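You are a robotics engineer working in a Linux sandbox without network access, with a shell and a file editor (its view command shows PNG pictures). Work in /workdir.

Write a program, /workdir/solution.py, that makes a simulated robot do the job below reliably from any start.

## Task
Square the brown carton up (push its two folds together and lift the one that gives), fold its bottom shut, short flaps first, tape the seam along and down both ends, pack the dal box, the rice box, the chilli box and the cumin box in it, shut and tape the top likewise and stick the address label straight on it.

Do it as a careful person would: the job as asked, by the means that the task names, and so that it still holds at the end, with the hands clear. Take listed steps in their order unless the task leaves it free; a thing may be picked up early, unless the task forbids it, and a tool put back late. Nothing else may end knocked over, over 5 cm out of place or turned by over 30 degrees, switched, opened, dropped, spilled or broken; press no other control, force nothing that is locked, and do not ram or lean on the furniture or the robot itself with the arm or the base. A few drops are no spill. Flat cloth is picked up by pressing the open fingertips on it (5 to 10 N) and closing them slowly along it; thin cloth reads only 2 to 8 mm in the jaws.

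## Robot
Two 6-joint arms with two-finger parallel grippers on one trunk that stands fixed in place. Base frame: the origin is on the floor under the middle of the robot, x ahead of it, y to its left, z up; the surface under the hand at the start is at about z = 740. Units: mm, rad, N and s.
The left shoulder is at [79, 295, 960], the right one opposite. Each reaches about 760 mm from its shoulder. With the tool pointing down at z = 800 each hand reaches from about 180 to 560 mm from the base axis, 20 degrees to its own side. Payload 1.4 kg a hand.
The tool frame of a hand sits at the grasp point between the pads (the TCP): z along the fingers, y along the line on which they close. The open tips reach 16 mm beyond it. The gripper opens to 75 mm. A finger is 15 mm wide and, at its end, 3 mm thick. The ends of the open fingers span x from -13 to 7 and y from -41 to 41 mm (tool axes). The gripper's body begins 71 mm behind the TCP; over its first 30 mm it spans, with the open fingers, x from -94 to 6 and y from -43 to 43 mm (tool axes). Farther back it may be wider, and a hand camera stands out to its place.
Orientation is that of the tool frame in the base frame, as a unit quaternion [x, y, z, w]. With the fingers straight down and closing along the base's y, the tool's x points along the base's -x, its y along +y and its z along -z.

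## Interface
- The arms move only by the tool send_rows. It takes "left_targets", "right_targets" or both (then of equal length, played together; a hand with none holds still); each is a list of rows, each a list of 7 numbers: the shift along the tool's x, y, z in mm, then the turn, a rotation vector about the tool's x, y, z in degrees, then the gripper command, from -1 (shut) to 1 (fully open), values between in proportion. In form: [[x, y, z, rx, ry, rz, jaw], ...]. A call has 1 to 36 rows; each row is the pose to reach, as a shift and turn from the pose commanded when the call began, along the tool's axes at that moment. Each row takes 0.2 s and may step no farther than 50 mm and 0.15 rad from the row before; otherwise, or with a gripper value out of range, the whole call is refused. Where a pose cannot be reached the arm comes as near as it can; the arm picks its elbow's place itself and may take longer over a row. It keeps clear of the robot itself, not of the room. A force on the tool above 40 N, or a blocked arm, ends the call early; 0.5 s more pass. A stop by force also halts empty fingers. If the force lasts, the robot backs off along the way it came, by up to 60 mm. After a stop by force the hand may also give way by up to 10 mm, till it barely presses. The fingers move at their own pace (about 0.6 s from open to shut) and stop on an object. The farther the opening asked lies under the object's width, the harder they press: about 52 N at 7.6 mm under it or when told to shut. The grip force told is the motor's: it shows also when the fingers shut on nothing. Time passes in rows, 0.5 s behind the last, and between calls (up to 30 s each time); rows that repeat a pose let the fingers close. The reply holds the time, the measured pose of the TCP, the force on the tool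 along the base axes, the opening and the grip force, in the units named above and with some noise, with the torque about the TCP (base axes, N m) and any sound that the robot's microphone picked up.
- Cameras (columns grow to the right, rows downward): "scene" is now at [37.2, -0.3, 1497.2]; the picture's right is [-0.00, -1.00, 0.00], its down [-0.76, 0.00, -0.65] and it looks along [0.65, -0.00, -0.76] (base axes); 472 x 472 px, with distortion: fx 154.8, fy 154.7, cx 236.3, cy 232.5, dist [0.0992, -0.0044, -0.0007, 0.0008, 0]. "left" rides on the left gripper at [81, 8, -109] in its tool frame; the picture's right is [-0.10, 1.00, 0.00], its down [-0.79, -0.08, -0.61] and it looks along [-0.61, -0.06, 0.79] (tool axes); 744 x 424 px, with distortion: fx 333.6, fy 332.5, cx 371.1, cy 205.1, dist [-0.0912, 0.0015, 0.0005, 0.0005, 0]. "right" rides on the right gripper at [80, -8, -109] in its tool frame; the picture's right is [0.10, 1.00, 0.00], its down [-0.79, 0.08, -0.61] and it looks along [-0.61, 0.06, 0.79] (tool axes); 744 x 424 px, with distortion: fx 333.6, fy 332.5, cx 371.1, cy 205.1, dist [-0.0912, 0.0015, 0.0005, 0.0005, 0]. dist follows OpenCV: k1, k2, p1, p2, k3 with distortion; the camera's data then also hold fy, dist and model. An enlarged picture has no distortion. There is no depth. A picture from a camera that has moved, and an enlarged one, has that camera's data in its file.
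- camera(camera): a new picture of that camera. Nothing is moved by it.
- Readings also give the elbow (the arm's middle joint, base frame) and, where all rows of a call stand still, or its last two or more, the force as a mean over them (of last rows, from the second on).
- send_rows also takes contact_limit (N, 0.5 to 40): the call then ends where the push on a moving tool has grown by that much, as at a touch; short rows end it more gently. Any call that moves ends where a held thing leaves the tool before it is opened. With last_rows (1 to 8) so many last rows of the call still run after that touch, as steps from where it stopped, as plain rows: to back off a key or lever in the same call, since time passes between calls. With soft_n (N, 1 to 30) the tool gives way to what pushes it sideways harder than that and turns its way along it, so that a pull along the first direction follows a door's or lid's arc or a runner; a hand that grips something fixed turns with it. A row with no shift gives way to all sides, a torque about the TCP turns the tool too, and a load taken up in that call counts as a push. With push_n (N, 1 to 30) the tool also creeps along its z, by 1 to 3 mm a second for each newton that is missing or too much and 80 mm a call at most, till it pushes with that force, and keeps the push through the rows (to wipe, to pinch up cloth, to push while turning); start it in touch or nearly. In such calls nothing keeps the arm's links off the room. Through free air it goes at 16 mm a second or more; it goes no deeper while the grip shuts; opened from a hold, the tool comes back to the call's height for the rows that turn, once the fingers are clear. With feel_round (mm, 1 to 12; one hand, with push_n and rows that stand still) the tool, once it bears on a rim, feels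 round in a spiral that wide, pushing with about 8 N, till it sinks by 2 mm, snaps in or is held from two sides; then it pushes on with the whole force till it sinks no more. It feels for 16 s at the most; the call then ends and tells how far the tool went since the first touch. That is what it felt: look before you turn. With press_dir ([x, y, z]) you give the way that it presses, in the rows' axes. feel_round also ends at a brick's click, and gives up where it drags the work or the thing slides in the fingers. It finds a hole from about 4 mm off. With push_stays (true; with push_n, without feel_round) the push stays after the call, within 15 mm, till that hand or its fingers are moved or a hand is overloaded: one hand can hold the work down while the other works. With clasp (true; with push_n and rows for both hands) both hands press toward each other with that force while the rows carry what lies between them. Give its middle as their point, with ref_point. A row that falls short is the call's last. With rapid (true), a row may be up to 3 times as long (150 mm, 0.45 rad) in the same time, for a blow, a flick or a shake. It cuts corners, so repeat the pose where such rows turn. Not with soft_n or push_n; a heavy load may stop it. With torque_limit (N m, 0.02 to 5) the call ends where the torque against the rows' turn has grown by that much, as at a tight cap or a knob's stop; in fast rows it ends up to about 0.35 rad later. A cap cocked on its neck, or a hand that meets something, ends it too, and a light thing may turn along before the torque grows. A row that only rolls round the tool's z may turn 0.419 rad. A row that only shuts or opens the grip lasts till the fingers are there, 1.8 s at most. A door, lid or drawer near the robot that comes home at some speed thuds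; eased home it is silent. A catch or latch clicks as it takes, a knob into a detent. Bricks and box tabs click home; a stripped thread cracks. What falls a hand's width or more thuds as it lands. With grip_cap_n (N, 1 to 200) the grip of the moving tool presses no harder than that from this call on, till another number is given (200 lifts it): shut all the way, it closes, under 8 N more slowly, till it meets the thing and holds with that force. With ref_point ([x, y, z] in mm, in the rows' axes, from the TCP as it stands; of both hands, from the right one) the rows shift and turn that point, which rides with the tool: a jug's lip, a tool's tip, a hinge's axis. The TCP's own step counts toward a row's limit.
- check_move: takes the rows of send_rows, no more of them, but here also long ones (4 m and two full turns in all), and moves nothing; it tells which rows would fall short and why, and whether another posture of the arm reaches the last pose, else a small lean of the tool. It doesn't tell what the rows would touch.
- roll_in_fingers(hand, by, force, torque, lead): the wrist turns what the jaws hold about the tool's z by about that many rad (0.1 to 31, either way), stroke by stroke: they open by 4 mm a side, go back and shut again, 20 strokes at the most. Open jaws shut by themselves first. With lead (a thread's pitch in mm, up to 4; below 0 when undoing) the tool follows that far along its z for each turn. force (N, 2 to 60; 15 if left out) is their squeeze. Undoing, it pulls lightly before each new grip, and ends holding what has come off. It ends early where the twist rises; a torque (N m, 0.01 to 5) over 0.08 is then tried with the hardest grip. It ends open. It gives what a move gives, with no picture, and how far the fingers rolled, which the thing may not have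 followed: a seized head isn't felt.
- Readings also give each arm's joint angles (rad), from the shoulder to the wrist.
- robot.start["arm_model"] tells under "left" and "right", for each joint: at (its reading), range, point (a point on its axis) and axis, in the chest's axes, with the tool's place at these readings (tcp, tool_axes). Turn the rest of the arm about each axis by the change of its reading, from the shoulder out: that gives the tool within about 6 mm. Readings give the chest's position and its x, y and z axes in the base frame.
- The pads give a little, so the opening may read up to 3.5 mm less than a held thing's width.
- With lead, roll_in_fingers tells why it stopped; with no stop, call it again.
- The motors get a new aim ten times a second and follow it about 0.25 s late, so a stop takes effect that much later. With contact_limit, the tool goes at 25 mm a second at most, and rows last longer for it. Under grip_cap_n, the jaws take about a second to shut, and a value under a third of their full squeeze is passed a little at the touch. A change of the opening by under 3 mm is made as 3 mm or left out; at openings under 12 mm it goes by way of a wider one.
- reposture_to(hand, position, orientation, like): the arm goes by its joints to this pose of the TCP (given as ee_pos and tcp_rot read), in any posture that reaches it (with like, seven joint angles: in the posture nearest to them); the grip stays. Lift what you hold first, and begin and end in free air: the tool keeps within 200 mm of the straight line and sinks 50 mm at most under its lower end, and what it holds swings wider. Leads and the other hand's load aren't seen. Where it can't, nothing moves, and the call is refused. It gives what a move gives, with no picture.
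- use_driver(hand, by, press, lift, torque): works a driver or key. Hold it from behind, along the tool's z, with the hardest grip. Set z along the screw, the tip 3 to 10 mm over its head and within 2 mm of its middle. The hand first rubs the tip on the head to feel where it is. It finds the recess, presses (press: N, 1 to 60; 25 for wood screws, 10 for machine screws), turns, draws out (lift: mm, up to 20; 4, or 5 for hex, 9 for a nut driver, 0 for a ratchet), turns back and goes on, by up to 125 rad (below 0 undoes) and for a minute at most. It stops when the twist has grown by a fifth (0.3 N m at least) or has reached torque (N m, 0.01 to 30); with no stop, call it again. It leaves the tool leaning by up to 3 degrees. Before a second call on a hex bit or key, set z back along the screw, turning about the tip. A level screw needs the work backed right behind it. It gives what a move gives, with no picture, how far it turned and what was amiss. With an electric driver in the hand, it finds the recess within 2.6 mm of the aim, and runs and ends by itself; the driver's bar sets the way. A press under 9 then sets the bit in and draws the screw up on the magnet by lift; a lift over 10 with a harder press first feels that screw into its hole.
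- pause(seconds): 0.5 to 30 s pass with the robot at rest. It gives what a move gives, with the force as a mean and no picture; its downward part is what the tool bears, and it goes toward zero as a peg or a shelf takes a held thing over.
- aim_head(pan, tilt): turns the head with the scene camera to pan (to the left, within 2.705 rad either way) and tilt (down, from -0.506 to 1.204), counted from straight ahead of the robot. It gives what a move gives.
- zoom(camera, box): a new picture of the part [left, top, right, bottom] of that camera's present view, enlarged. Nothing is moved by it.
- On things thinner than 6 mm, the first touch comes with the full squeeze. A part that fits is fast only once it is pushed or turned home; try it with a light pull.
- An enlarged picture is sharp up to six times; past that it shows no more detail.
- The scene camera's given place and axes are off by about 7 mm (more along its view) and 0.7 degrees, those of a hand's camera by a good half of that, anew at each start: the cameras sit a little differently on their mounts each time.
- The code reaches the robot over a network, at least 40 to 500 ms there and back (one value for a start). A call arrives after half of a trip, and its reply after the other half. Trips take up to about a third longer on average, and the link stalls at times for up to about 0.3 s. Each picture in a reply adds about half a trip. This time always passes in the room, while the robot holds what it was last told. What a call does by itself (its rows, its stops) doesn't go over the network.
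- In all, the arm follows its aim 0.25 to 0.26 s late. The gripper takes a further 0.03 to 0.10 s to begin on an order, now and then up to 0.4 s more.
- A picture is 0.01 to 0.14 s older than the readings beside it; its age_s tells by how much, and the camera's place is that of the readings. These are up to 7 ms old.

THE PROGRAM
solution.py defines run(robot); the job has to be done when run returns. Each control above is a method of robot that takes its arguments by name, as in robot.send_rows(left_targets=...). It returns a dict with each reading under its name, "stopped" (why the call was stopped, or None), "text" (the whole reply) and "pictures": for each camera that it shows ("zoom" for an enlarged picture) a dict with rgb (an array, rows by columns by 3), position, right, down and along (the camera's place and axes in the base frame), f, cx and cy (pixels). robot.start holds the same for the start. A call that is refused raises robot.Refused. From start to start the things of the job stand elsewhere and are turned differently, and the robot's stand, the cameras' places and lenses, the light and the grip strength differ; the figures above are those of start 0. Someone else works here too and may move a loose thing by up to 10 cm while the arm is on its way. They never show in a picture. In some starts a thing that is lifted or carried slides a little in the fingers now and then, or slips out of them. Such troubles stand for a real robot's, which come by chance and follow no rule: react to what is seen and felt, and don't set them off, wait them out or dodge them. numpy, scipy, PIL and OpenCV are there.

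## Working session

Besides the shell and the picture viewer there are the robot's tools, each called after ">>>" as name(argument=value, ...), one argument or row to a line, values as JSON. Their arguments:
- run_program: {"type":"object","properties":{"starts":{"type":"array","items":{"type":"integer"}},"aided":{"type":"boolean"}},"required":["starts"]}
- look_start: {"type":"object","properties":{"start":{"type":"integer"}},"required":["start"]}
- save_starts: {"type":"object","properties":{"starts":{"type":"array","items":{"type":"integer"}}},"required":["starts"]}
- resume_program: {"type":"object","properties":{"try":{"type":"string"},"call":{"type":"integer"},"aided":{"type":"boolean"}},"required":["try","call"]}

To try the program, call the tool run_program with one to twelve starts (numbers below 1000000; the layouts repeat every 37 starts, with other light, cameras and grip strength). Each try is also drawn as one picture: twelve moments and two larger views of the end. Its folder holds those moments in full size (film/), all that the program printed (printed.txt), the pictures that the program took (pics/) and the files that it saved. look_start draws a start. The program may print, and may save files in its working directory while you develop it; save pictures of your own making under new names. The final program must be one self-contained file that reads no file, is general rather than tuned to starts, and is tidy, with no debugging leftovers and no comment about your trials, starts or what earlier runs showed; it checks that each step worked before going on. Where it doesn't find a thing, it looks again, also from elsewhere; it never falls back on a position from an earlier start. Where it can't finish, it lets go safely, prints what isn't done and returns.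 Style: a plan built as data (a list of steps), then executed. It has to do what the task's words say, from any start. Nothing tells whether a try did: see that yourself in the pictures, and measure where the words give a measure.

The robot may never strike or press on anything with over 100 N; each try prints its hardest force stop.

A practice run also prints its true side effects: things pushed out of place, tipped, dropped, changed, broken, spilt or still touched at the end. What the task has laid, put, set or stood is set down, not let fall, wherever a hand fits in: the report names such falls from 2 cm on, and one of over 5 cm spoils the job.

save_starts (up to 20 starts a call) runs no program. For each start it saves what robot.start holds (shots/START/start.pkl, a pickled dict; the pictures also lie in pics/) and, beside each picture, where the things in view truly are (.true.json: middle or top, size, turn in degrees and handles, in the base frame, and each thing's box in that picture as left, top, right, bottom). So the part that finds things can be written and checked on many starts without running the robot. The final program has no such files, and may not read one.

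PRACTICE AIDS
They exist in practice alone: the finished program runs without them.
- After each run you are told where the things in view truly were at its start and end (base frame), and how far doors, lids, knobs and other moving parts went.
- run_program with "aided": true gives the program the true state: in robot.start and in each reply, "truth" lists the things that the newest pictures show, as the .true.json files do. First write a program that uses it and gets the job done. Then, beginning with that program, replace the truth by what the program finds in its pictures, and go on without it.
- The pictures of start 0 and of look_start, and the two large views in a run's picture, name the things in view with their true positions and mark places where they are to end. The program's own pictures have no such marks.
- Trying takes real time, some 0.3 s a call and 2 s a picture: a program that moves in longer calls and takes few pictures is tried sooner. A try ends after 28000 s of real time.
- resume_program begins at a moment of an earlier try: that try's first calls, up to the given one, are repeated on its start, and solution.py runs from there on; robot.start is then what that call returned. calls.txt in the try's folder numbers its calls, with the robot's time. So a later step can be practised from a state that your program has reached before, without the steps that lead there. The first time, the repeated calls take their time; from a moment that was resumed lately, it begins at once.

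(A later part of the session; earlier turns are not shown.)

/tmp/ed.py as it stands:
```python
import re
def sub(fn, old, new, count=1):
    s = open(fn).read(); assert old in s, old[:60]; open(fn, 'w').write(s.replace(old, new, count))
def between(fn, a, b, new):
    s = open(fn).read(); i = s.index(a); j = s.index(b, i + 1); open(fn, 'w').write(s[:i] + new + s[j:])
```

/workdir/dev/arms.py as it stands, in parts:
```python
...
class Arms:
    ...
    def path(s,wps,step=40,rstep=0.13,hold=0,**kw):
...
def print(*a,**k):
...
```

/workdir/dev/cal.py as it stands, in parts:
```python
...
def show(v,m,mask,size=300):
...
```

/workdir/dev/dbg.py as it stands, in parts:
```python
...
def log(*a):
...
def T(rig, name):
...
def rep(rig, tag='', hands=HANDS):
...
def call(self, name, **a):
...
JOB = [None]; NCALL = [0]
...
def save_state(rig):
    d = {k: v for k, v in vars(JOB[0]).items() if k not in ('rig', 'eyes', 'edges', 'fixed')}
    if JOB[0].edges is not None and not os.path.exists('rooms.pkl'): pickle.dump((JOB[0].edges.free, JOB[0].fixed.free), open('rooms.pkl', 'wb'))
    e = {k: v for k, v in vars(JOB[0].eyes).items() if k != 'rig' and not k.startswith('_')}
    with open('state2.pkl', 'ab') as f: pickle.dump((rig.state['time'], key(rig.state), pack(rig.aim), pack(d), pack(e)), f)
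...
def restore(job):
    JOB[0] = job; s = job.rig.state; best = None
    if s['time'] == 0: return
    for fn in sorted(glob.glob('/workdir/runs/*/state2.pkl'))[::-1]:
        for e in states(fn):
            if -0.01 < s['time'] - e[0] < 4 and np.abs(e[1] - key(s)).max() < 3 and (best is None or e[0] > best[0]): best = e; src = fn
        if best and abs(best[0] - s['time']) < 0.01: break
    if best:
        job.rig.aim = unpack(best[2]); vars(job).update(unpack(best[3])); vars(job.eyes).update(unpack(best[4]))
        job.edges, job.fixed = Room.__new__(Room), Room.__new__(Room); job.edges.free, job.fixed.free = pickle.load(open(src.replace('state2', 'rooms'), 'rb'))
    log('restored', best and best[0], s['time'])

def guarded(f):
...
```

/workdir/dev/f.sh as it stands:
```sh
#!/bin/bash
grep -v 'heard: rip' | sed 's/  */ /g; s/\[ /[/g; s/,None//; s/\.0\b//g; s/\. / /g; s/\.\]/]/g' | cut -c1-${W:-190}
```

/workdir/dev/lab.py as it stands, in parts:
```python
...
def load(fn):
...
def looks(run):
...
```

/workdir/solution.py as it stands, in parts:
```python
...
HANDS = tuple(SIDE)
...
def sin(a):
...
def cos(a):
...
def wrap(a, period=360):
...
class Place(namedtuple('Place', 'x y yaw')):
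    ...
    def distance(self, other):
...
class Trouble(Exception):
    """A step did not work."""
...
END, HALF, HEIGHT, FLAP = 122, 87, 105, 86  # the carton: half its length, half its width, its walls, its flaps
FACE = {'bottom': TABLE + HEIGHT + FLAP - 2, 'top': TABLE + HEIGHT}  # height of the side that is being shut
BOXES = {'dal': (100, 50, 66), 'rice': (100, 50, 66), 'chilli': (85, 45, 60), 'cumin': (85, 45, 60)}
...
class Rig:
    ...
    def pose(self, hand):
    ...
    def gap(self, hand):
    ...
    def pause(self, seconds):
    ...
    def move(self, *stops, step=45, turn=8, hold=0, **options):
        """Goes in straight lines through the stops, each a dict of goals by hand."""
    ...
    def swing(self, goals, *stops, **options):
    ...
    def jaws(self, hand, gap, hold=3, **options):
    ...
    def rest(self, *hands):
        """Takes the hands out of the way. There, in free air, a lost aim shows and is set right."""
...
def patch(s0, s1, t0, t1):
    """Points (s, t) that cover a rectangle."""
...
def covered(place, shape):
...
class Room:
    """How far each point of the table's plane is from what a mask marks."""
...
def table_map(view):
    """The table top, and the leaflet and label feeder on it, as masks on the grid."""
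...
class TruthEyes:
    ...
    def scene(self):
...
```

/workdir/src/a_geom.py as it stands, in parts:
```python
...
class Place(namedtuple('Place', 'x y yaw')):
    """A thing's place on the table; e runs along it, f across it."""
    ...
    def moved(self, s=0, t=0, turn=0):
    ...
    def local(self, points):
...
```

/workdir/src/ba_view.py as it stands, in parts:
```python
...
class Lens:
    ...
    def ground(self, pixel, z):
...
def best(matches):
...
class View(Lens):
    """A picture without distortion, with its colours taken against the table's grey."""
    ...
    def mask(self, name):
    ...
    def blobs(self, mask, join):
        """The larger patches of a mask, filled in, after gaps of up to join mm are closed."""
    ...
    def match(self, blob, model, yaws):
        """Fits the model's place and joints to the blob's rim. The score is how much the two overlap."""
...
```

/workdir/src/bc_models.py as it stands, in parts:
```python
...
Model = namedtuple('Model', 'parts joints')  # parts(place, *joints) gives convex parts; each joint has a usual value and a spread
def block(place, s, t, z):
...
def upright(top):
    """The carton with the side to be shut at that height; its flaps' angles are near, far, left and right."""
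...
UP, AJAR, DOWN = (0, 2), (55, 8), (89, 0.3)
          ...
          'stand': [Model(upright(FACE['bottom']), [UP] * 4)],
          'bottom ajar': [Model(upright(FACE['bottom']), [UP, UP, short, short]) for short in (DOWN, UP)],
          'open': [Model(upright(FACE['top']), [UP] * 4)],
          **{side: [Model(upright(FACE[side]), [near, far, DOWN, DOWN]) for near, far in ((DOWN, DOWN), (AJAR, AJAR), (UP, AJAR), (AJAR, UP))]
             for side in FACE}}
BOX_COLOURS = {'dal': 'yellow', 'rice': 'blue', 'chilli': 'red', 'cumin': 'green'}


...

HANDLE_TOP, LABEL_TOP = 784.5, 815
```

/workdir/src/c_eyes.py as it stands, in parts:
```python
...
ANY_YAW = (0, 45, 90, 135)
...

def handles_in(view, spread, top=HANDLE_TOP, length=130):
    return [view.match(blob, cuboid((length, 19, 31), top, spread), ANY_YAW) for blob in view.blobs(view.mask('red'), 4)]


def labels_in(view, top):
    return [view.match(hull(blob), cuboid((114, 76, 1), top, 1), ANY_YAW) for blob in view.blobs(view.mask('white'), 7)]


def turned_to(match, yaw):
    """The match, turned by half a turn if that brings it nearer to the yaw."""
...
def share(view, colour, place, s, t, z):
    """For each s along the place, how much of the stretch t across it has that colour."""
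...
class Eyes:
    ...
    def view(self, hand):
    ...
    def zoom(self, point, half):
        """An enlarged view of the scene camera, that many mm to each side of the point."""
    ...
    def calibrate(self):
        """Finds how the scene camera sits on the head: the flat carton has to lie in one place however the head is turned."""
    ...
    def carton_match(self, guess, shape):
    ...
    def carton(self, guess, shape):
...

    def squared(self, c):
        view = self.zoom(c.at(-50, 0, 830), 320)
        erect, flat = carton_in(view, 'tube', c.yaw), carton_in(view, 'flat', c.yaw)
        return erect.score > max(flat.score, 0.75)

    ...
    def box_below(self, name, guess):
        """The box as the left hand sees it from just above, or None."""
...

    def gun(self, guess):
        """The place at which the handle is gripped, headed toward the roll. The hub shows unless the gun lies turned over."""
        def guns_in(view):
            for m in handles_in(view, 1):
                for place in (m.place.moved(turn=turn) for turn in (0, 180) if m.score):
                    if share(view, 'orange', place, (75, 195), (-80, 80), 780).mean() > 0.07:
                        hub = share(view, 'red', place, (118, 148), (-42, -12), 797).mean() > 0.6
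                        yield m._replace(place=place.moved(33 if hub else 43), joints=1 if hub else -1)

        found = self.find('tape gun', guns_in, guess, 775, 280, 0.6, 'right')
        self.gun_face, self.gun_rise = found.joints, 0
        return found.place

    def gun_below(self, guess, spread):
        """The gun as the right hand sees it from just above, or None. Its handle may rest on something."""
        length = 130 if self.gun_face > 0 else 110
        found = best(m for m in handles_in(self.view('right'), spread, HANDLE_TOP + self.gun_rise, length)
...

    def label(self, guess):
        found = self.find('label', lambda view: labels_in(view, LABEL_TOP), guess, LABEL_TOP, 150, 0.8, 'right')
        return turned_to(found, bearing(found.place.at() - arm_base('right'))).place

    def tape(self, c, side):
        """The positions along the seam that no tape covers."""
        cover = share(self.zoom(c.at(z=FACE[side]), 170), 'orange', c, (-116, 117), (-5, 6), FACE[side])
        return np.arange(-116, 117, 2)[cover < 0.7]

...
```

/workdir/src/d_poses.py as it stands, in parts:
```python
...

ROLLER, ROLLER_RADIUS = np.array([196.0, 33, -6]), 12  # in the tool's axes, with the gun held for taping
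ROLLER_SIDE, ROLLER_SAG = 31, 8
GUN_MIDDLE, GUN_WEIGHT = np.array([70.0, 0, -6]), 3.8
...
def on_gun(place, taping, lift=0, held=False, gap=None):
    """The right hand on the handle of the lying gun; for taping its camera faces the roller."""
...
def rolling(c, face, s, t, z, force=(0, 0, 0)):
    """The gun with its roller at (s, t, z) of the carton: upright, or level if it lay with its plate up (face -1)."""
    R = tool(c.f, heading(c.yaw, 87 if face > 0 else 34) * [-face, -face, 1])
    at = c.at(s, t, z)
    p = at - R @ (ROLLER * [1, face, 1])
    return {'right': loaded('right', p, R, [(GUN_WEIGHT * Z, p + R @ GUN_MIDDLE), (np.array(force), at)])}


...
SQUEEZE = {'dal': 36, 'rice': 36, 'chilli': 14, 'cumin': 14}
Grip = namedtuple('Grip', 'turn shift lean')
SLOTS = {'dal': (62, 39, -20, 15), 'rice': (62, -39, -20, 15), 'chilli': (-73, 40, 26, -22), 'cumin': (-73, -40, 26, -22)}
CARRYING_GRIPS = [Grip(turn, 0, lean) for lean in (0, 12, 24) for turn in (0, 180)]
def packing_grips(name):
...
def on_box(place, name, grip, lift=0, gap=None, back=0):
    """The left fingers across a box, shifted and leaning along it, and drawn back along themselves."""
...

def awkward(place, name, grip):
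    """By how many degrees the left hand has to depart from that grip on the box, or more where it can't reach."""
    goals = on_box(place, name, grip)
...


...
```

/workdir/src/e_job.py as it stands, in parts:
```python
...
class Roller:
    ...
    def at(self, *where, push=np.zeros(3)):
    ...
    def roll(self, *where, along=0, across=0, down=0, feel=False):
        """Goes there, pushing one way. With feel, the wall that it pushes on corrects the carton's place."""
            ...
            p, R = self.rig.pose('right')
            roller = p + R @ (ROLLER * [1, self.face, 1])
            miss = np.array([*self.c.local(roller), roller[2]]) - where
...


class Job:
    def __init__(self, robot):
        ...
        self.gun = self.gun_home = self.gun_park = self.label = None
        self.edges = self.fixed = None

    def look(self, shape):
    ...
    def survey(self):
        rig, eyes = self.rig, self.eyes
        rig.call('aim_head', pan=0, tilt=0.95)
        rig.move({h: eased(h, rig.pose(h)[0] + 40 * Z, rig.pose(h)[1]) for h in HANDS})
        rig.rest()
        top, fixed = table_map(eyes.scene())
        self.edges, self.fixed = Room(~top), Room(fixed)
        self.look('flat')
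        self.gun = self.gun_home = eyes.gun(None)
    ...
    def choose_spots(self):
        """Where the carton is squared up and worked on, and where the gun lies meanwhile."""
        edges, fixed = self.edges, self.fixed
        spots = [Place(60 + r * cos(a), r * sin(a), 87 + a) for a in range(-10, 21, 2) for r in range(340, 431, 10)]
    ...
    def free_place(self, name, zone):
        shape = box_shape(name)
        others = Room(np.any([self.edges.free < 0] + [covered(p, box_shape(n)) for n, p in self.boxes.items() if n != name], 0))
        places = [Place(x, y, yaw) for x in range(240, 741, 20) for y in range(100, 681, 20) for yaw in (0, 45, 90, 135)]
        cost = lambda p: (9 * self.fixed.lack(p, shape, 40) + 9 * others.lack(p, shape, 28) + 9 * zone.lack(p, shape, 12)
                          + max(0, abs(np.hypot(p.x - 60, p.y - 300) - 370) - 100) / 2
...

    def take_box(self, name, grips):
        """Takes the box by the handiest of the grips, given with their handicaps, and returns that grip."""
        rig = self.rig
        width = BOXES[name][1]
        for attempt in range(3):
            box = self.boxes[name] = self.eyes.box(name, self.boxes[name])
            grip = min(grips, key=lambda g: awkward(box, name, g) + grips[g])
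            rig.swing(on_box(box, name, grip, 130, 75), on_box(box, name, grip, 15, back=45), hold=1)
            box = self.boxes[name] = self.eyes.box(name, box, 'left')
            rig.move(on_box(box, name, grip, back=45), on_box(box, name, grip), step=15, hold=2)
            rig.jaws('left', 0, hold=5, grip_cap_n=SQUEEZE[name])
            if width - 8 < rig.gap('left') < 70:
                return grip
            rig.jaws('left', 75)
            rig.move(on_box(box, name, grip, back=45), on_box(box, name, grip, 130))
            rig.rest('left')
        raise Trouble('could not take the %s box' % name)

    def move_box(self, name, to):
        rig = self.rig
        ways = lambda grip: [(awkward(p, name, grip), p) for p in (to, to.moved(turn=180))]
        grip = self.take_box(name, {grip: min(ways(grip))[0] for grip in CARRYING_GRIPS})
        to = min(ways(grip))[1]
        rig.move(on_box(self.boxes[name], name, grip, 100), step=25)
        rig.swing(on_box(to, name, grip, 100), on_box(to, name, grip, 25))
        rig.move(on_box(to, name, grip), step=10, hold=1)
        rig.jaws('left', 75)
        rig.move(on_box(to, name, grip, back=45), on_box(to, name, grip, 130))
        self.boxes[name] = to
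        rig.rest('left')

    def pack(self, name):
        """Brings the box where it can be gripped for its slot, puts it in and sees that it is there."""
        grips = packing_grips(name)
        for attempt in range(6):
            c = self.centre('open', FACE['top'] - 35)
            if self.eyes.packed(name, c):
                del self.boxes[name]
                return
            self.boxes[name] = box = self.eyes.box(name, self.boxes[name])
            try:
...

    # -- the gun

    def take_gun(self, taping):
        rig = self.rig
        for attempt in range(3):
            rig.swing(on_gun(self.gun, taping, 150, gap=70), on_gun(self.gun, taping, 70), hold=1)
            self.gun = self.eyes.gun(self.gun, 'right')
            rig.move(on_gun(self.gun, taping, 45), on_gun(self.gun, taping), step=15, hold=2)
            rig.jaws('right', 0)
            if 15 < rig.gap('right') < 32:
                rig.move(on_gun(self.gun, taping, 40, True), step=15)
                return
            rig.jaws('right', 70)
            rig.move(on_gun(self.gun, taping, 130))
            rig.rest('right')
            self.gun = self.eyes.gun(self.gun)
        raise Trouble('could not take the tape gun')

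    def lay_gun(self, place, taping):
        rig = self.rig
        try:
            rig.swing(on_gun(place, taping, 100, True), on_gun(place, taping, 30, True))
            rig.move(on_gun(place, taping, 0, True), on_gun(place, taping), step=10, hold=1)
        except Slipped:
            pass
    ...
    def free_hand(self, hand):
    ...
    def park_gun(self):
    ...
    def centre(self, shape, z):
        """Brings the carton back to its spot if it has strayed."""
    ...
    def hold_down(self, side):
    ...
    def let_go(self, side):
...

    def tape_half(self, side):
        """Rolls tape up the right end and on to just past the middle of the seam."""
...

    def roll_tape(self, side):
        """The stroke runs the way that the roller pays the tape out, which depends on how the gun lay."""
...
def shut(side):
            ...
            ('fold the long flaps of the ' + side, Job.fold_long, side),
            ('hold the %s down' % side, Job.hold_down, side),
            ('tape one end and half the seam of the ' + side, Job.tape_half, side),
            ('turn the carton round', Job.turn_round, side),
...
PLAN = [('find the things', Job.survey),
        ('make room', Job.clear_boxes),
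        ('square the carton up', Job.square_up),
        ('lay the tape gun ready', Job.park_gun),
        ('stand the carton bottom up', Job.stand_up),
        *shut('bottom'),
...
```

View /workdir/v/a.png

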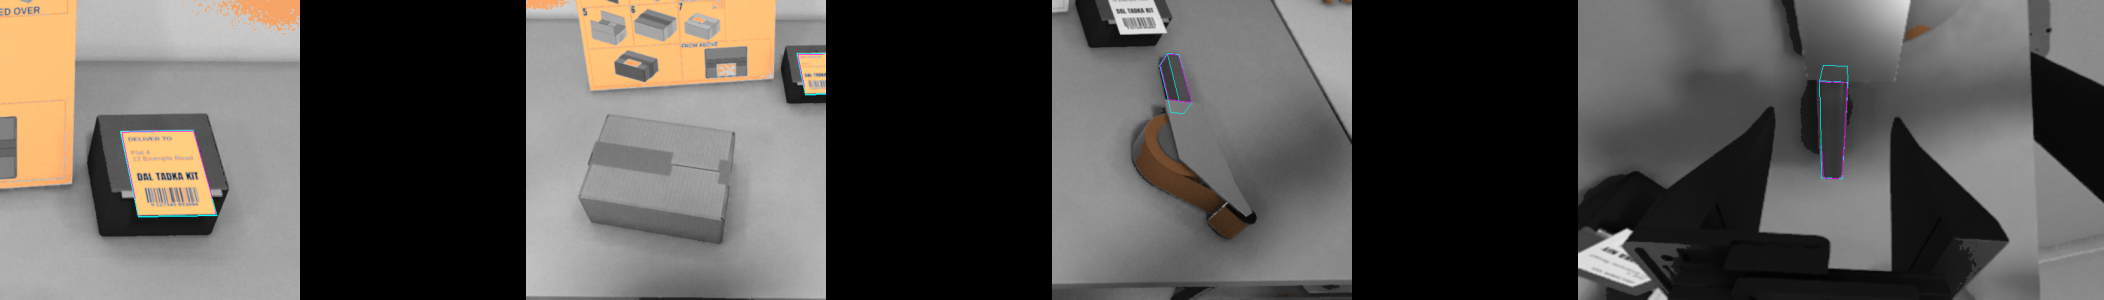

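```bash
cd /workdir && cat > /tmp/l.py <<'E'
exec(open('dev/cal.py').read())
for fn in ['runs/066_start7/pics/281_right.png','runs/066_start7/pics/268_right.png']:
    v=View(load(fn)); b=v.blobs(v.mask('red'),4); 
    for bl in b[:2]:
        ys,xs=np.nonzero(bl); a=np.array([xs[ys>=ys.max()-1].mean(),ys.max()]); c=np.array([xs[ys<=ys.min()+1].mean(),ys.min()])
        print(bl.sum(),a,c,v.ground(a,784),v.ground(c,797),np.linalg.norm((v.ground(a,784)-v.ground(c,797))[:2]),v.position)
L=looks('075_start2')
for k in (13,25,34):
    d=L[k]; v=View(d['pic']); t=d['truth']['red tape gun']; tp=Place(*t['centre'][:2],t['yaw']).moved(-88,17)
    for l,w,h in ((130,19,31),(126,19,31),(122,20,32)):
        m=best(v.match(b,Model(lambda p,z:[block(p,(-l/2,l/2),(-w/2,w/2),(z-h,z))],[(784.5,4)]),ANY_YAW) for b in v.blobs(v.mask('red'),4)); print(k,l,round(m.score,2),tp.local(m.place.at()).round(),m.joints.round())
E
python3 /tmp/l.py; grep -n -m6 -i -e gun -e side runs/066_start7/dbg.txt | W=150 dev/f.sh
```

```text
4817 [359.72 252.  ] [356.65 115.  ] [ 427.41 -389.78  784.  ] [ 382.95 -483.31  797.  ] 103.55675512686666 [ 349.9 -536.5  943.1]
121 [473.29  10.  ] [481.   0.] [ 321.64 -499.42  784.  ] [ 320.52 -504.47  797.  ] 5.16948209106424 [ 349.9 -536.5  943.1]
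5086 [360.45 252.  ] [358.19 108.  ] [ 585.48 -473.42  784.  ] [ 478.53 -469.12  797.  ] 107.04533249724422 [ 419.9 -462.1  943.9]
13 130 0.97 [-15.   2.] [800.]
13 126 0.97 [-13.   2.] [800.]
13 122 0.97 [-4.  2.] [793.]
25 130 0.91 [-9.  6.] [776.]
25 126 0.94 [-6.  6.] [781.]
25 122 0.96 [-4.  6.] [784.]
34 130 0.91 [-9.  7.] [776.]
34 126 0.93 [-6.  7.] [781.]
34 122 0.96 [-4.  7.] [784.]
7: gun [446, -438, 767] 173 176 guess [425 -466 159]
```

```bash
cd /workdir && python3 - <<'E'
import os; os.chdir('/workdir')
exec(open('dev/ed.py').read())
f='src/bc_models.py'
sub(f,"[UP, UP, short, short]) for short in (DOWN, UP)]","[UP, UP, *short]) for short in product((DOWN, UP), repeat=2)]")
between(f,"          **{side:","\nBOX_COLOURS","""          **{side: [Model(upright(FACE[side]), [*long, DOWN, DOWN]) for long in ((DOWN, DOWN), *product((AJAR, UP), repeat=2))]
             for side in FACE}}""")
sub(f,"HANDLE_TOP, LABEL_TOP = 784.5, 815\n","""def handle(top, spread, length):
    return Model(lambda place, z, long: [block(place, (-long / 2, long / 2), (-10, 10), (z - 32, z))], [(top, spread), length])


HANDLE_TOP, LABEL_TOP = 785, 815
HANDLE_LENGTH = {1: (125, 2), -1: (95, 5)}  # as it shows with the hub up (face 1) and with the plate up
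HANDLE_GRIP = {1: 95, -1: 88}  # from its free end
""")
f='src/c_eyes.py'
between(f,"def handles_in","\n\n\ndef labels_in","""def handles_in(view, model):
    return [view.match(blob, model, ANY_YAW) for blob in view.blobs(view.mask('red'), 4)]


def guns_in(view):
    \"\"\"Handles with a roll of tape ahead. The joint of each is the face: the hub shows unless the gun lies turned over.\"\"\"
    for m in handles_in(view, handle(HANDLE_TOP, 1, (115, 15))):
        for end in (m.place.moved(turn=turn).moved(-m.joints[1] / 2) for turn in (0, 180) if m.score):
            if share(view, 'orange', end, (140, 260), (-80, 80), 780).mean() > 0.07:
                face = 1 if share(view, 'red', end, (182, 212), (-42, -12), 797).mean() > 0.6 else -1
                yield m._replace(place=end.moved(HANDLE_GRIP[face]), joints=[face])""")
between(f,"    def gun(self","    def label(self","""    def gun(self, guess):
        \"\"\"The place at which the handle is gripped, headed toward the roll.\"\"\"
        found = self.find('tape gun', guns_in, guess, 775, 280, 0.65, 'right')
        self.gun_face, self.gun_rise = found.joints[0], 0
        return found.place

    def gun_below(self, guess, spread):
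        \"\"\"The gun as the right hand sees it from above, or None. Its handle may rest on something.\"\"\"
        model = handle(HANDLE_TOP + self.gun_rise, spread, HANDLE_LENGTH[self.gun_face])
        found = best(m for m in handles_in(self.view('right'), model) if m.score > 0.7 and m.place.distance(guess) < 160)
        if found.score:
            rise = found.joints[0] - HANDLE_TOP
            self.gun_rise = rise * (rise > 20)
            return turned_to(found, guess.yaw).place.moved(HANDLE_GRIP[self.gun_face] - found.joints[1] / 2)

""")
sub(f,"""    def squared(self""","""    def unfolded(self, guess, shape):
        \"\"\"Which of the near, far, left and right flap still stand upright.\"\"\"
        return self.carton_match(guess, shape).joints < 25

    def squared(self""")
f='src/d_poses.py'
sub(f,"ROLLER, ROLLER_RADIUS = np.array([196.0, 33, -6]), 12  # in the tool's axes, with the gun held for taping\nROLLER_SIDE, ROLLER_SAG = 31, 8",
"ROLLER = {1: np.array([196.0, 33, -6]), -1: np.array([203.0, -33, -6])}  # in the tool's axes, by the gun's face\nROLLER_RADIUS, ROLLER_SIDE, ROLLER_SAG = 12, 31, 8")
sub(f,"R @ (ROLLER * [1, face, 1])","R @ ROLLER[face]")
f='src/e_job.py'
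sub(f,"R @ (ROLLER * [1, self.face, 1])","R @ ROLLER[self.face]")
sub(f,"        self.edges = self.fixed = None\n","")
sub(f,"""        rig.call('aim_head', pan=0, tilt=0.95)
""","")
sub(f,"""        top, fixed = table_map(eyes.scene())
        self.edges, self.fixed = Room(~top), Room(fixed)
""","        eyes.calibrate()\n")
sub(f,"edges, fixed = self.edges, self.fixed","edges, fixed = self.eyes.edges, self.eyes.fixed")
sub(f,"[self.edges.free < 0]","[self.eyes.edges.free < 0]")
sub(f,"9 * self.fixed.lack","9 * self.eyes.fixed.lack")
between(f,"    def take_box(","    # -- the gun",'''    def take_box(self, name, grips):
        """Takes the box by the handiest of the grips, given with their handicaps, and returns that grip."""
        rig = self.rig
        for attempt in range(4):
            box = self.boxes[name] = self.eyes.box(name, self.boxes[name])
            grip = min(grips, key=lambda g: awkward(box, name, g) + grips[g])
            rig.swing(on_box(box, name, grip, 130, 75), on_box(box, name, grip, 15, back=45), hold=3)
            seen = self.eyes.box_below(name, box)
            if seen and seen.distance(box) < 35 and abs(seen.yaw - box.yaw) < 20:
                self.boxes[name] = seen
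                rig.move(on_box(seen, name, grip, back=45), on_box(seen, name, grip), step=15, hold=2)
                rig.jaws('left', 0, hold=5, grip_cap_n=SQUEEZE[name])
                if BOXES[name][1] - 8 < rig.gap('left') < 70:
                    return grip
                rig.jaws('left', 75)
                rig.move(on_box(seen, name, grip, back=45))
            rig.move(on_box(box, name, grip, 130))
            rig.rest('left')
        raise Trouble('could not take the %s box' % name)

    def set_box(self, name, grip, to):
        rig = self.rig
        rig.swing(on_box(to, name, grip, 100), on_box(to, name, grip, 25))
        rig.move(on_box(to, name, grip), step=10, hold=1)
        rig.jaws('left', 75)
        rig.move(on_box(to, name, grip, back=45), on_box(to, name, grip, 130))
        self.boxes[name] = to
        rig.rest('left')

    def move_box(self, name, to):
        ways = lambda grip: [(awkward(p, name, grip), p) for p in (to, to.moved(turn=180))]
        grip = self.take_box(name, {grip: min(ways(grip))[0] for grip in CARRYING_GRIPS})
        self.rig.move(on_box(self.boxes[name], name, grip, 100), step=25)
        self.set_box(name, grip, min(ways(grip))[1])

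    def pack(self, name):
        """Brings the box where it can be gripped for its slot, puts it in and sees that it is there."""
        rig, grips = self.rig, packing_grips(name)
        for attempt in range(6):
            c = self.centre('open', FACE['top'] - 35)
            self.boxes[name] = box = self.eyes.box(name, self.boxes[name])
            try:
                if attempt < 2 and min(awkward(box, name, g) for g in grips) > 14:
                    self.move_box(name, self.free_place(name, Room(covered(c, patch(-240, 240, -190, 190)))))
                    continue
                self.put_in(name, self.take_box(name, dict.fromkeys(grips, 0)))
            except Slipped:
                self.free_hand('left')
            rig.swing(over_slot(self.carton, name, 230, 0.3, 0.65), hold=2)
            packed = self.eyes.packed(name, self.carton)
            rig.rest('left')
            if packed:
                del self.boxes[name]
                return
        raise Trouble('the %s box is not in the carton' % name)

    def put_in(self, name, grip):
        """The hand is wider than the box, so it goes down between the flaps before it goes aside to the box's row."""
        rig, box = self.rig, self.boxes[name]
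        rig.move(*[on_box(box, name, grip, lift) for lift in (60, 160, 255)], step=25)
        c = self.look('open')
        over = lambda *how: over_slot(c, name, *how)
        rig.swing(over(250, 0.3, 0.65), over(200, 0.3, 0.65), hold=1)
        rig.move(over(160, 0.3, 0.65), over(110, 0.6, 0.95), step=15)
        for across, along in ((0.68, 1), (0.4, 0.9), (1, 1), (0.68, 1.15)):
            rig.move(over(95, across, along), over(42, across, along), step=12, hold=2)
            grep(self, 'half')
            if rig.pose('left')[0][2] < rig.aim['left'].p[2] + 13:
                break
            rig.move(over(95, across, along), step=15)
        else:
            rig.move(over(160, 0.3, 0.65), over(250, 0.3, 0.65), step=20)
            rig.swing(on_box(box, name, grip, 255))
            return self.set_box(name, grip, box)
        rig.move(over(25), over(0), step=8, hold=2)
        grep(self, 'in')
        rig.jaws('left', BOXES[name][1] + 10)
        rig.move(over(40), over(70), over(130, 0.5, 0.75), over(200, 0.3, 0.65), step=20)

''')
between(f,"    def take_gun(","    def lay_gun(",'''    def take_gun(self, taping):
        rig, eyes = self.rig, self.eyes
        over = lambda lift, *how, **more: on_gun(self.gun, taping, lift + eyes.gun_rise, *how, **more)
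        for attempt in range(3):
            rig.swing(over(170, gap=70), over(120), hold=3)
            self.gun = eyes.gun_below(self.gun, 12) or self.gun
            rig.move(over(70), step=25, hold=3)
            seen = eyes.gun_below(self.gun, 4)
            if seen:
                self.gun = seen
                rig.move(over(45), over(0), step=15, hold=2)
                rig.jaws('right', 0, grip_cap_n=200)
                if 15 < rig.gap('right') < 32:
                    rig.move(over(40, True), step=15)
                    return
                rig.jaws('right', 70)
            rig.move(over(130))
            rig.rest('right')
            self.gun = eyes.gun(self.gun)
        raise Trouble('could not take the tape gun')

''')
between(f,"    def tape_half(","    def roll_tape(",'''    def tape(self, side, up_to):
        """Tapes the right end and half the seam, till the tape is seen on the seam from that end up to that point."""
        for attempt in range(4):
            self.park_gun()
            self.hold_down(side)
            try:
                self.take_gun(True)
                self.roll_tape(side)
                self.lay_gun(self.gun_park, True)
            except Slipped:
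                self.free_hand('right')
            self.let_go(side)
            bare = self.eyes.bare_seam(self.look(side), side)
            grep(self, 'bare %s' % bare[[0, -1]] if len(bare) else 'taped')
            if not np.any(bare < up_to):
                return self.park_gun()
        raise Trouble('the tape did not stick')

''')
sub(f,"""            ('hold the %s down' % side, Job.hold_down, side),
            ('tape one end and half the seam of the ' + side, Job.tape_half, side),""","""            ('tape one end and half the seam of the ' + side, Job.tape, side, 0),""")
sub(f,"""            ('hold the %s down' % side, Job.hold_down, side),
            ('tape the other end and half of the ' + side, Job.tape_half, side)]""","""            ('tape the other end and half of the ' + side, Job.tape, side, END)]""")
sub(f,"        ('lay the tape gun ready', Job.park_gun),","        ('lay the tape gun ready', Job.park_gun),")
sub('src/c_eyes.py',"    def tape(self, c, side):","    def bare_seam(self, c, side):")
f='src/d_poses.py'
sub(f,"def awkward(",'''def over_slot(c, name, lift, across=1, along=1):
    """The left hand with a box over its place in the carton, or that part of the way there from the carton's middle."""
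    s, t, shift, lean = SLOTS[name]
    return on_box(c.moved(s * along, t * across), name, Grip(0, shift, lean), lift + 8)


def awkward(''')
f='dev/dbg.py'
sub(f,"""    d = {k: v for k, v in vars(JOB[0]).items() if k not in ('rig', 'eyes', 'edges', 'fixed')}
    if JOB[0].edges is not None and not os.path.exists('rooms.pkl'): pickle.dump((JOB[0].edges.free, JOB[0].fixed.free), open('rooms.pkl', 'wb'))
    e = {k: v for k, v in vars(JOB[0].eyes).items() if k != 'rig' and not k.startswith('_')}""",
"""    d = {k: v for k, v in vars(JOB[0]).items() if k not in ('rig', 'eyes')}; E = JOB[0].eyes
    if JOB[0].spot is not None and not os.path.exists('rooms.pkl'): pickle.dump((E.edges.free, E.fixed.free, E.wide), open('rooms.pkl', 'wb'))
    e = {k: v for k, v in vars(E).items() if k not in ('rig', 'edges', 'fixed', 'wide') and not k.startswith('_')}""")
sub(f,"job.edges, job.fixed = Room.__new__(Room), Room.__new__(Room); job.edges.free, job.fixed.free = pickle","E = job.eyes; E.edges, E.fixed = Room.__new__(Room), Room.__new__(Room); E.edges.free, E.fixed.free, E.wide = pickle")
E
cat > dev/real.py <<'E'
def record(rig, name, info):
    pic = dict(list(rig.state['pictures'].values())[0]); pic['rgb'] = cv2.imencode('.png', pic['rgb'])[1]; E = JOB[0].eyes
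    with open('looks.pkl', 'ab') as f: pickle.dump(dict(name=name, info=info, pic=pic, truth={t['name']: t for t in rig.state.get('truth', [])}, time=rig.state['time'], poses={h: rig.pose(h) for h in HANDS}, fix=E.fix, grey=E.grey), f)
def truth_place(rig, what, yaw, shape=None):
    t = T(rig, {'carton': 'brown carton inside', 'tape gun': 'red tape gun', 'label': 'address label'}.get(what, what))
    if t is None: return None
    if what == 'carton':
        p = Place(*t['top'][:2], yaw + wrap(t['yaw'] - yaw, 180)); return p.moved(t=44.5) if shape in ('flat', 'tube') else p
    if what == 'tape gun': return Place(*t['centre'][:2], yaw + wrap(t['yaw'] - yaw)).moved(*((-55, 17) if t['tilt'] < 90 else (-62, -17)))
    return Place(*t['centre'][:2], yaw + wrap(t['yaw'] + 90 * (what == 'label') - yaw, 180))
def compare(rig, what, place, note, shape=None, tol=6):
    tp = place and truth_place(rig, what, place.yaw, shape); e = np.r_[tp.local(place.at()), place.yaw - tp.yaw].round() if tp else None
    with open('err.txt', 'a') as f: builtins.print(round(rig.state['time']), what, shape, note, place and np.round(place), e, file=f)
    if place is None or tp and (np.abs(e) > [tol, tol, 3]).any(): log('   ?eye', what, shape, note, place and np.round(place), 'err', e)
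def patch_eyes():
    find, cm, bb, gb, cal, srch = Eyes.find, Eyes.carton_match, Eyes.box_below, Eyes.gun_below, Eyes.calibrate, Eyes.searches
    def f(self, what, finder, guess, *a):
        m = find(self, what, finder, guess, *a); shape = getattr(self, '_shape', None) if what == 'carton' else None
        record(self.rig, what, ('scene', guess and tuple(guess), shape))
        if self.fix.any(): compare(self.rig, what, m.place, '%.2f %s' % (m.score, np.round(m.joints)), shape)
        if guess and shape != 'flat' and m.place.distance(guess) > 30: log('   moved', what, np.round(guess), np.round(m.place))
        return m
    def c(self, guess, shape): self._shape = shape; return cm(self, guess, shape)
    def b(self, name, guess):
        p = bb(self, name, guess); record(self.rig, name + ' box', ('left', tuple(guess), None)); compare(self.rig, name + ' box', p, 'hand', tol=14); return p
    def g(self, guess, spread):
        p = gb(self, guess, spread); record(self.rig, 'tape gun', ('right', tuple(guess), None)); compare(self.rig, 'tape gun', p, 'hand%d rise %d' % (spread, self.gun_rise), tol=14 + spread); return p
    def k(self): cal(self); log('   fix', self.fix.round(2))
    def s(self, z, hand):
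        for n, v in enumerate(srch(self, z, hand)):
            if n or JOB[0].spot: log('   search', n, z, hand)
            yield v
    Eyes.find, Eyes.carton_match, Eyes.box_below, Eyes.gun_below, Eyes.calibrate, Eyes.searches = f, c, b, g, k, s
patch_eyes()
def gun_true(rig):
    t = T(rig, 'red tape gun')
    if t is None or 'handles' not in t: return None
    p, R = rig.pose('right'); F = JOB[0].eyes.gun_face; u0, w0 = R[:, 0], -F * R[:, 2]; G0 = np.column_stack([u0, np.cross(u0, w0), w0]); c = np.array(t['centre'], float)
    def f(x):
        G = Rotation.from_rotvec(x).as_matrix() @ G0
        return np.r_[G @ [-93.5, 17, 0] - (t['handles'][0] - c), 1.5 * (np.degrees(np.arccos(G[2, 2])) - t['tilt']), (G[:2, 0] @ [-sin(t['yaw']), cos(t['yaw'])]) * 90, x * 2]
    G = Rotation.from_rotvec(least_squares(f, np.zeros(3)).x).as_matrix() @ G0
    return c + G @ [141, 50, 0], p + R @ ROLLER[F]
def grep(job, tag, pic=False):
    rig = job.rig
    if pic and PICS: job.eyes.zoom(job.carton.at(0, 0, 870), 260)
    rep(rig, tag)
    if 10 < rig.gap('right') < 35 and rig.pose('right')[0][2] > 900:
        g = gun_true(rig)
        if g: log('      roller true', truec(job).local(g[0]).round(), round(g[0][2]), 'err', (g[0] - g[1]).round())
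def truec(job): return truth_place(job.rig, 'carton', job.carton.yaw) or job.carton
PICS = True
E
cat > dev/full.py <<'E'
def run(robot):
    job = Job(robot); restore(job); first = getattr(job, 'step', 0) + (0 if not hasattr(job, 'done') else job.done)
    for k, (what, step, *args) in list(enumerate(PLAN))[first:LAST]:
        job.step, job.done = k, 0
        log('==', k, what, 'call', NCALL[0], 't=%.0f' % job.rig.state['time'])
        step(job, *args)
        if k == 0: log('== spot', np.round(job.spot), 'flat', np.round(job.flat_spot), 'park', np.round(job.gun_park))
        job.done = 1; job.rig.pause(0.5); save_state(job.rig)
    log('== END', 't=%.0f' % job.rig.state['time'])
LAST = int('LASTSTEP')
E
cat > dev/b.sh <<'E'
#!/bin/bash
# b.sh [last step] [extra.py]
cd /workdir
cat $(ls src/*.py | grep -v z_) dev/dbg.py dev/real.py dev/full.py $2 | sed "s/'LASTSTEP'/${1:-99}/" > solution.py
echo "raw_run = run; run = guarded(run)" >> solution.py
python3 -m pyflakes solution.py 2>/dev/null | grep -v redefinition | head
E
dev/b.sh 2; python3 -c "import ast;ast.parse(open('/workdir/solution.py').read())"
```

```text
(no output)
```

>>> run_program(
  starts=[2],
  aided=true,
)

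```text
start 2: the program ran to its end; ended at 73 s after 73 calls; force stops 0; side effects: none; picture: runs/076_start2/film.png
truly, at the start (base frame, mm): dal box middle [361.0, 283.0, 773.0], turned -167.0 degrees; brown carton inside top [430.0, 87.0, 828.0], turned -106.0 degrees; rice box middle [462.0, 479.0, 773.0], turned 159.0 degrees; chilli box middle [503.0, 288.0, 770.0], turned 29.0 degrees; cumin box middle [644.0, 369.0, 770.0], turned -101.0 degrees; address label middle [793.0, -231.0, 815.0], turned -127.0 degrees; brown carton back bottom flap middle [336.0, -63.0, 752.0], turned to 0.0 degrees (shut 90.0, open 0.0); brown carton right bottom flap middle [330.0, -98.0, 745.0], turned to -0.0 degrees (shut 90.0, open 0.0); brown carton back wall middle [426.0, -89.0, 752.0], turned to 178.0 degrees (shut 90.0, open 0.0); brown carton front bottom flap middle [383.0, 100.0, 742.0], turned to 0.0 degrees (shut 90.0, open 0.0); brown carton left bottom flap middle [396.0, 133.0, 749.0], turned to 0.0 degrees (shut 90.0, open 0.0); brown carton left wall middle [482.0, 108.0, 749.0], turned to 2.0 degrees (shut 90.0, open 0.0); brown carton back top flap middle [516.0, -114.0, 752.0], turned to 0.0 degrees (shut 90.0, open 0.0); brown carton front top flap middle [563.0, 49.0, 742.0], turned to 0.0 degrees (shut 90.0, open 0.0); brown carton left top flap middle [569.0, 84.0, 749.0], turned to 0.0 degrees (shut 90.0, open 0.0); red tape gun middle [500.0, -304.0, 769.0], turned 6.0 degrees
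truly, at the end (base frame, mm): dal box middle [353.0, 584.0, 773.0], turned 180.0 degrees; brown carton inside top [430.0, 87.0, 828.0], turned -106.0 degrees; rice box middle [462.0, 479.0, 773.0], turned 159.0 degrees; chilli box middle [359.0, 465.0, 770.0], turned 89.0 degrees; cumin box middle [644.0, 369.0, 770.0], turned -101.0 degrees; address label middle [793.0, -231.0, 815.0], turned -127.0 degrees; red tape gun middle [500.0, -304.0, 769.0], turned 6.0 degrees
truly, parts that move: brown carton back bottom flap turns from 90 (shut) to 0 (open) degrees: 0 at the start, 0 to 0 on the way, 0 at the end; brown carton right bottom flap turns from 90 (shut) to 0 (open) degrees: -0 at the start, -0 to -0 on the way, -0 at the end; brown carton back wall turns from 90 (shut) to 0 (open) degrees: 178 at the start, 178 to 178 on the way, 178 at the end; brown carton front bottom flap turns from 90 (shut) to 0 (open) degrees: 0 at the start, 0 to 0 on the way, 0 at the end; brown carton left bottom flap turns from 90 (shut) to 0 (open) degrees: 0 at the start, 0 to 0 on the way, 0 at the end; brown carton left wall turns from 90 (shut) to 0 (open) degrees: 2 at the start, 2 to 2 on the way, 2 at the end; brown carton back top flap turns from 90 (shut) to 0 (open) degrees: 0 at the start, 0 to 0 on the way, 0 at the end; brown carton front top flap turns from 90 (shut) to 0 (open) degrees: 0 at the start, 0 to 0 on the way, 0 at the end
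```

```bash
cd /workdir && cat runs/076_start2/dbg.txt runs/076_start2/err.txt | W=150 dev/f.sh
```

```text
== 0 find the things call 0 t=0
 fix [0.18 -0.39 -0.22 2.98 -0.33 2.61]
 ?eye rice box None 0.93 [799] [467 486 156] err [-2 9 -3]
== spot [448 41 93] flat [447 66 93] park [380 -480 43]
== 1 make room call 49 t=26
== END t=73
15 carton flat 0.96 [] [472 74 74] [-1 -0 0]
15 tape gun None 0.91 [1] [444 -325 7] [-3 -2 1]
15 label None 0.98 [815] [789 -229 143] [4 -1 -0]
15 dal box None 0.85 [804] [362 286 13] [1 -2 -0]
15 rice box None 0.93 [799] [467 486 156] [-2 9 -3]
15 chilli box None 0.97 [799] [503 289 29] [0 -1 -0]
15 cumin box None 0.93 [794] [649 373 77] [5 4 -2]
26 chilli box None 0.97 [799] [503 289 29] [0 -1 -0]
32 chilli box None hand [506 293 30] [5 -3 1]
49 dal box None 0.84 [804] [362 286 13] [1 -2 0]
56 dal box None hand [361 285 14] [0 -2 1]
```

```bash
cd /workdir && dev/b.sh
```

```text
(no output)
```

>>> run_program(
  starts=[2],
  aided=true,
)

```text
start 2: the program ran to its end; ended at 536 s after 342 calls; force stops 0; side effects: none; picture: runs/077_start2/film.png
truly, at the start (base frame, mm): dal box middle [361.0, 283.0, 773.0], turned -167.0 degrees; brown carton inside top [430.0, 87.0, 828.0], turned -106.0 degrees; rice box middle [462.0, 479.0, 773.0], turned 159.0 degrees; chilli box middle [503.0, 288.0, 770.0], turned 29.0 degrees; cumin box middle [644.0, 369.0, 770.0], turned -101.0 degrees; address label middle [793.0, -231.0, 815.0], turned -127.0 degrees; brown carton back bottom flap middle [336.0, -63.0, 752.0], turned to 0.0 degrees (shut 90.0, open 0.0); brown carton right bottom flap middle [330.0, -98.0, 745.0], turned to -0.0 degrees (shut 90.0, open 0.0); brown carton back wall middle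 [426.0, -89.0, 752.0], turned to 178.0 degrees (shut 90.0, open 0.0); brown carton front bottom flap middle [383.0, 100.0, 742.0], turned to 0.0 degrees (shut 90.0, open 0.0); brown carton left bottom flap middle [396.0, 133.0, 749.0], turned to 0.0 degrees (shut 90.0, open 0.0); brown carton left wall middle [482.0, 108.0, 749.0], turned to 2.0 degrees (shut 90.0, open 0.0); brown carton back top flap middle [516.0, -114.0, 752.0], turned to 0.0 degrees (shut 90.0, open 0.0); brown carton front top flap middle [563.0, 49.0, 742.0], turned to 0.0 degrees (shut 90.0, open 0.0); brown carton left top flap middle [569.0, 84.0, 749.0], turned to 0.0 degrees (shut 90.0, open 0.0); red tape gun middle [500.0, -304.0, 769.0], turned 6.0 degrees
truly, at the end (base frame, mm): brown carton middle [362.0, 45.0, 876.0], turned -85.0 degrees; dal box middle [353.0, 584.0, 773.0], turned 179.0 degrees; brown carton inside top [449.0, 53.0, 921.0], turned -85.0 degrees; rice box middle [462.0, 479.0, 773.0], turned 159.0 degrees; chilli box middle [359.0, 463.0, 770.0], turned 89.0 degrees; cumin box middle [644.0, 369.0, 770.0], turned -101.0 degrees; address label middle [793.0, -231.0, 815.0], turned -127.0 degrees; red tape gun middle [569.0, -396.0, 789.0], turned 109.0 degrees
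truly, parts that move: brown carton back bottom flap turns from 90 (shut) to 0 (open) degrees: 0 at the start, -1.5 to 90.3 on the way, 53.4 at the end; brown carton right bottom flap turns from 90 (shut) to 0 (open) degrees: -0 at the start, -0 to 152.3 on the way, 92.7 at the end; brown carton back wall turns from 90 (shut) to 0 (open) degrees: 178 at the start, 45 to 178 on the way, 92.2 at the end; brown carton front bottom flap turns from 90 (shut) to 0 (open) degrees: 0 at the start, -1.5 to 90.4 on the way, 53.4 at the end; brown carton left bottom flap turns from 90 (shut) to 0 (open) degrees: 0 at the start, 0 to 153.1 on the way, 93.2 at the end; brown carton left wall turns from 90 (shut) to 0 (open) degrees: 2 at the start, 2 to 135 on the way, 87.8 at the end; brown carton back top flap turns from 90 (shut) to 0 (open) degrees: 0 at the start, 0 to 1.7 on the way, 0.6 at the end; brown carton front top flap turns from 90 (shut) to 0 (open) degrees: 0 at the start, -4.1 to 4.4 on the way, 0.4 at the end
```

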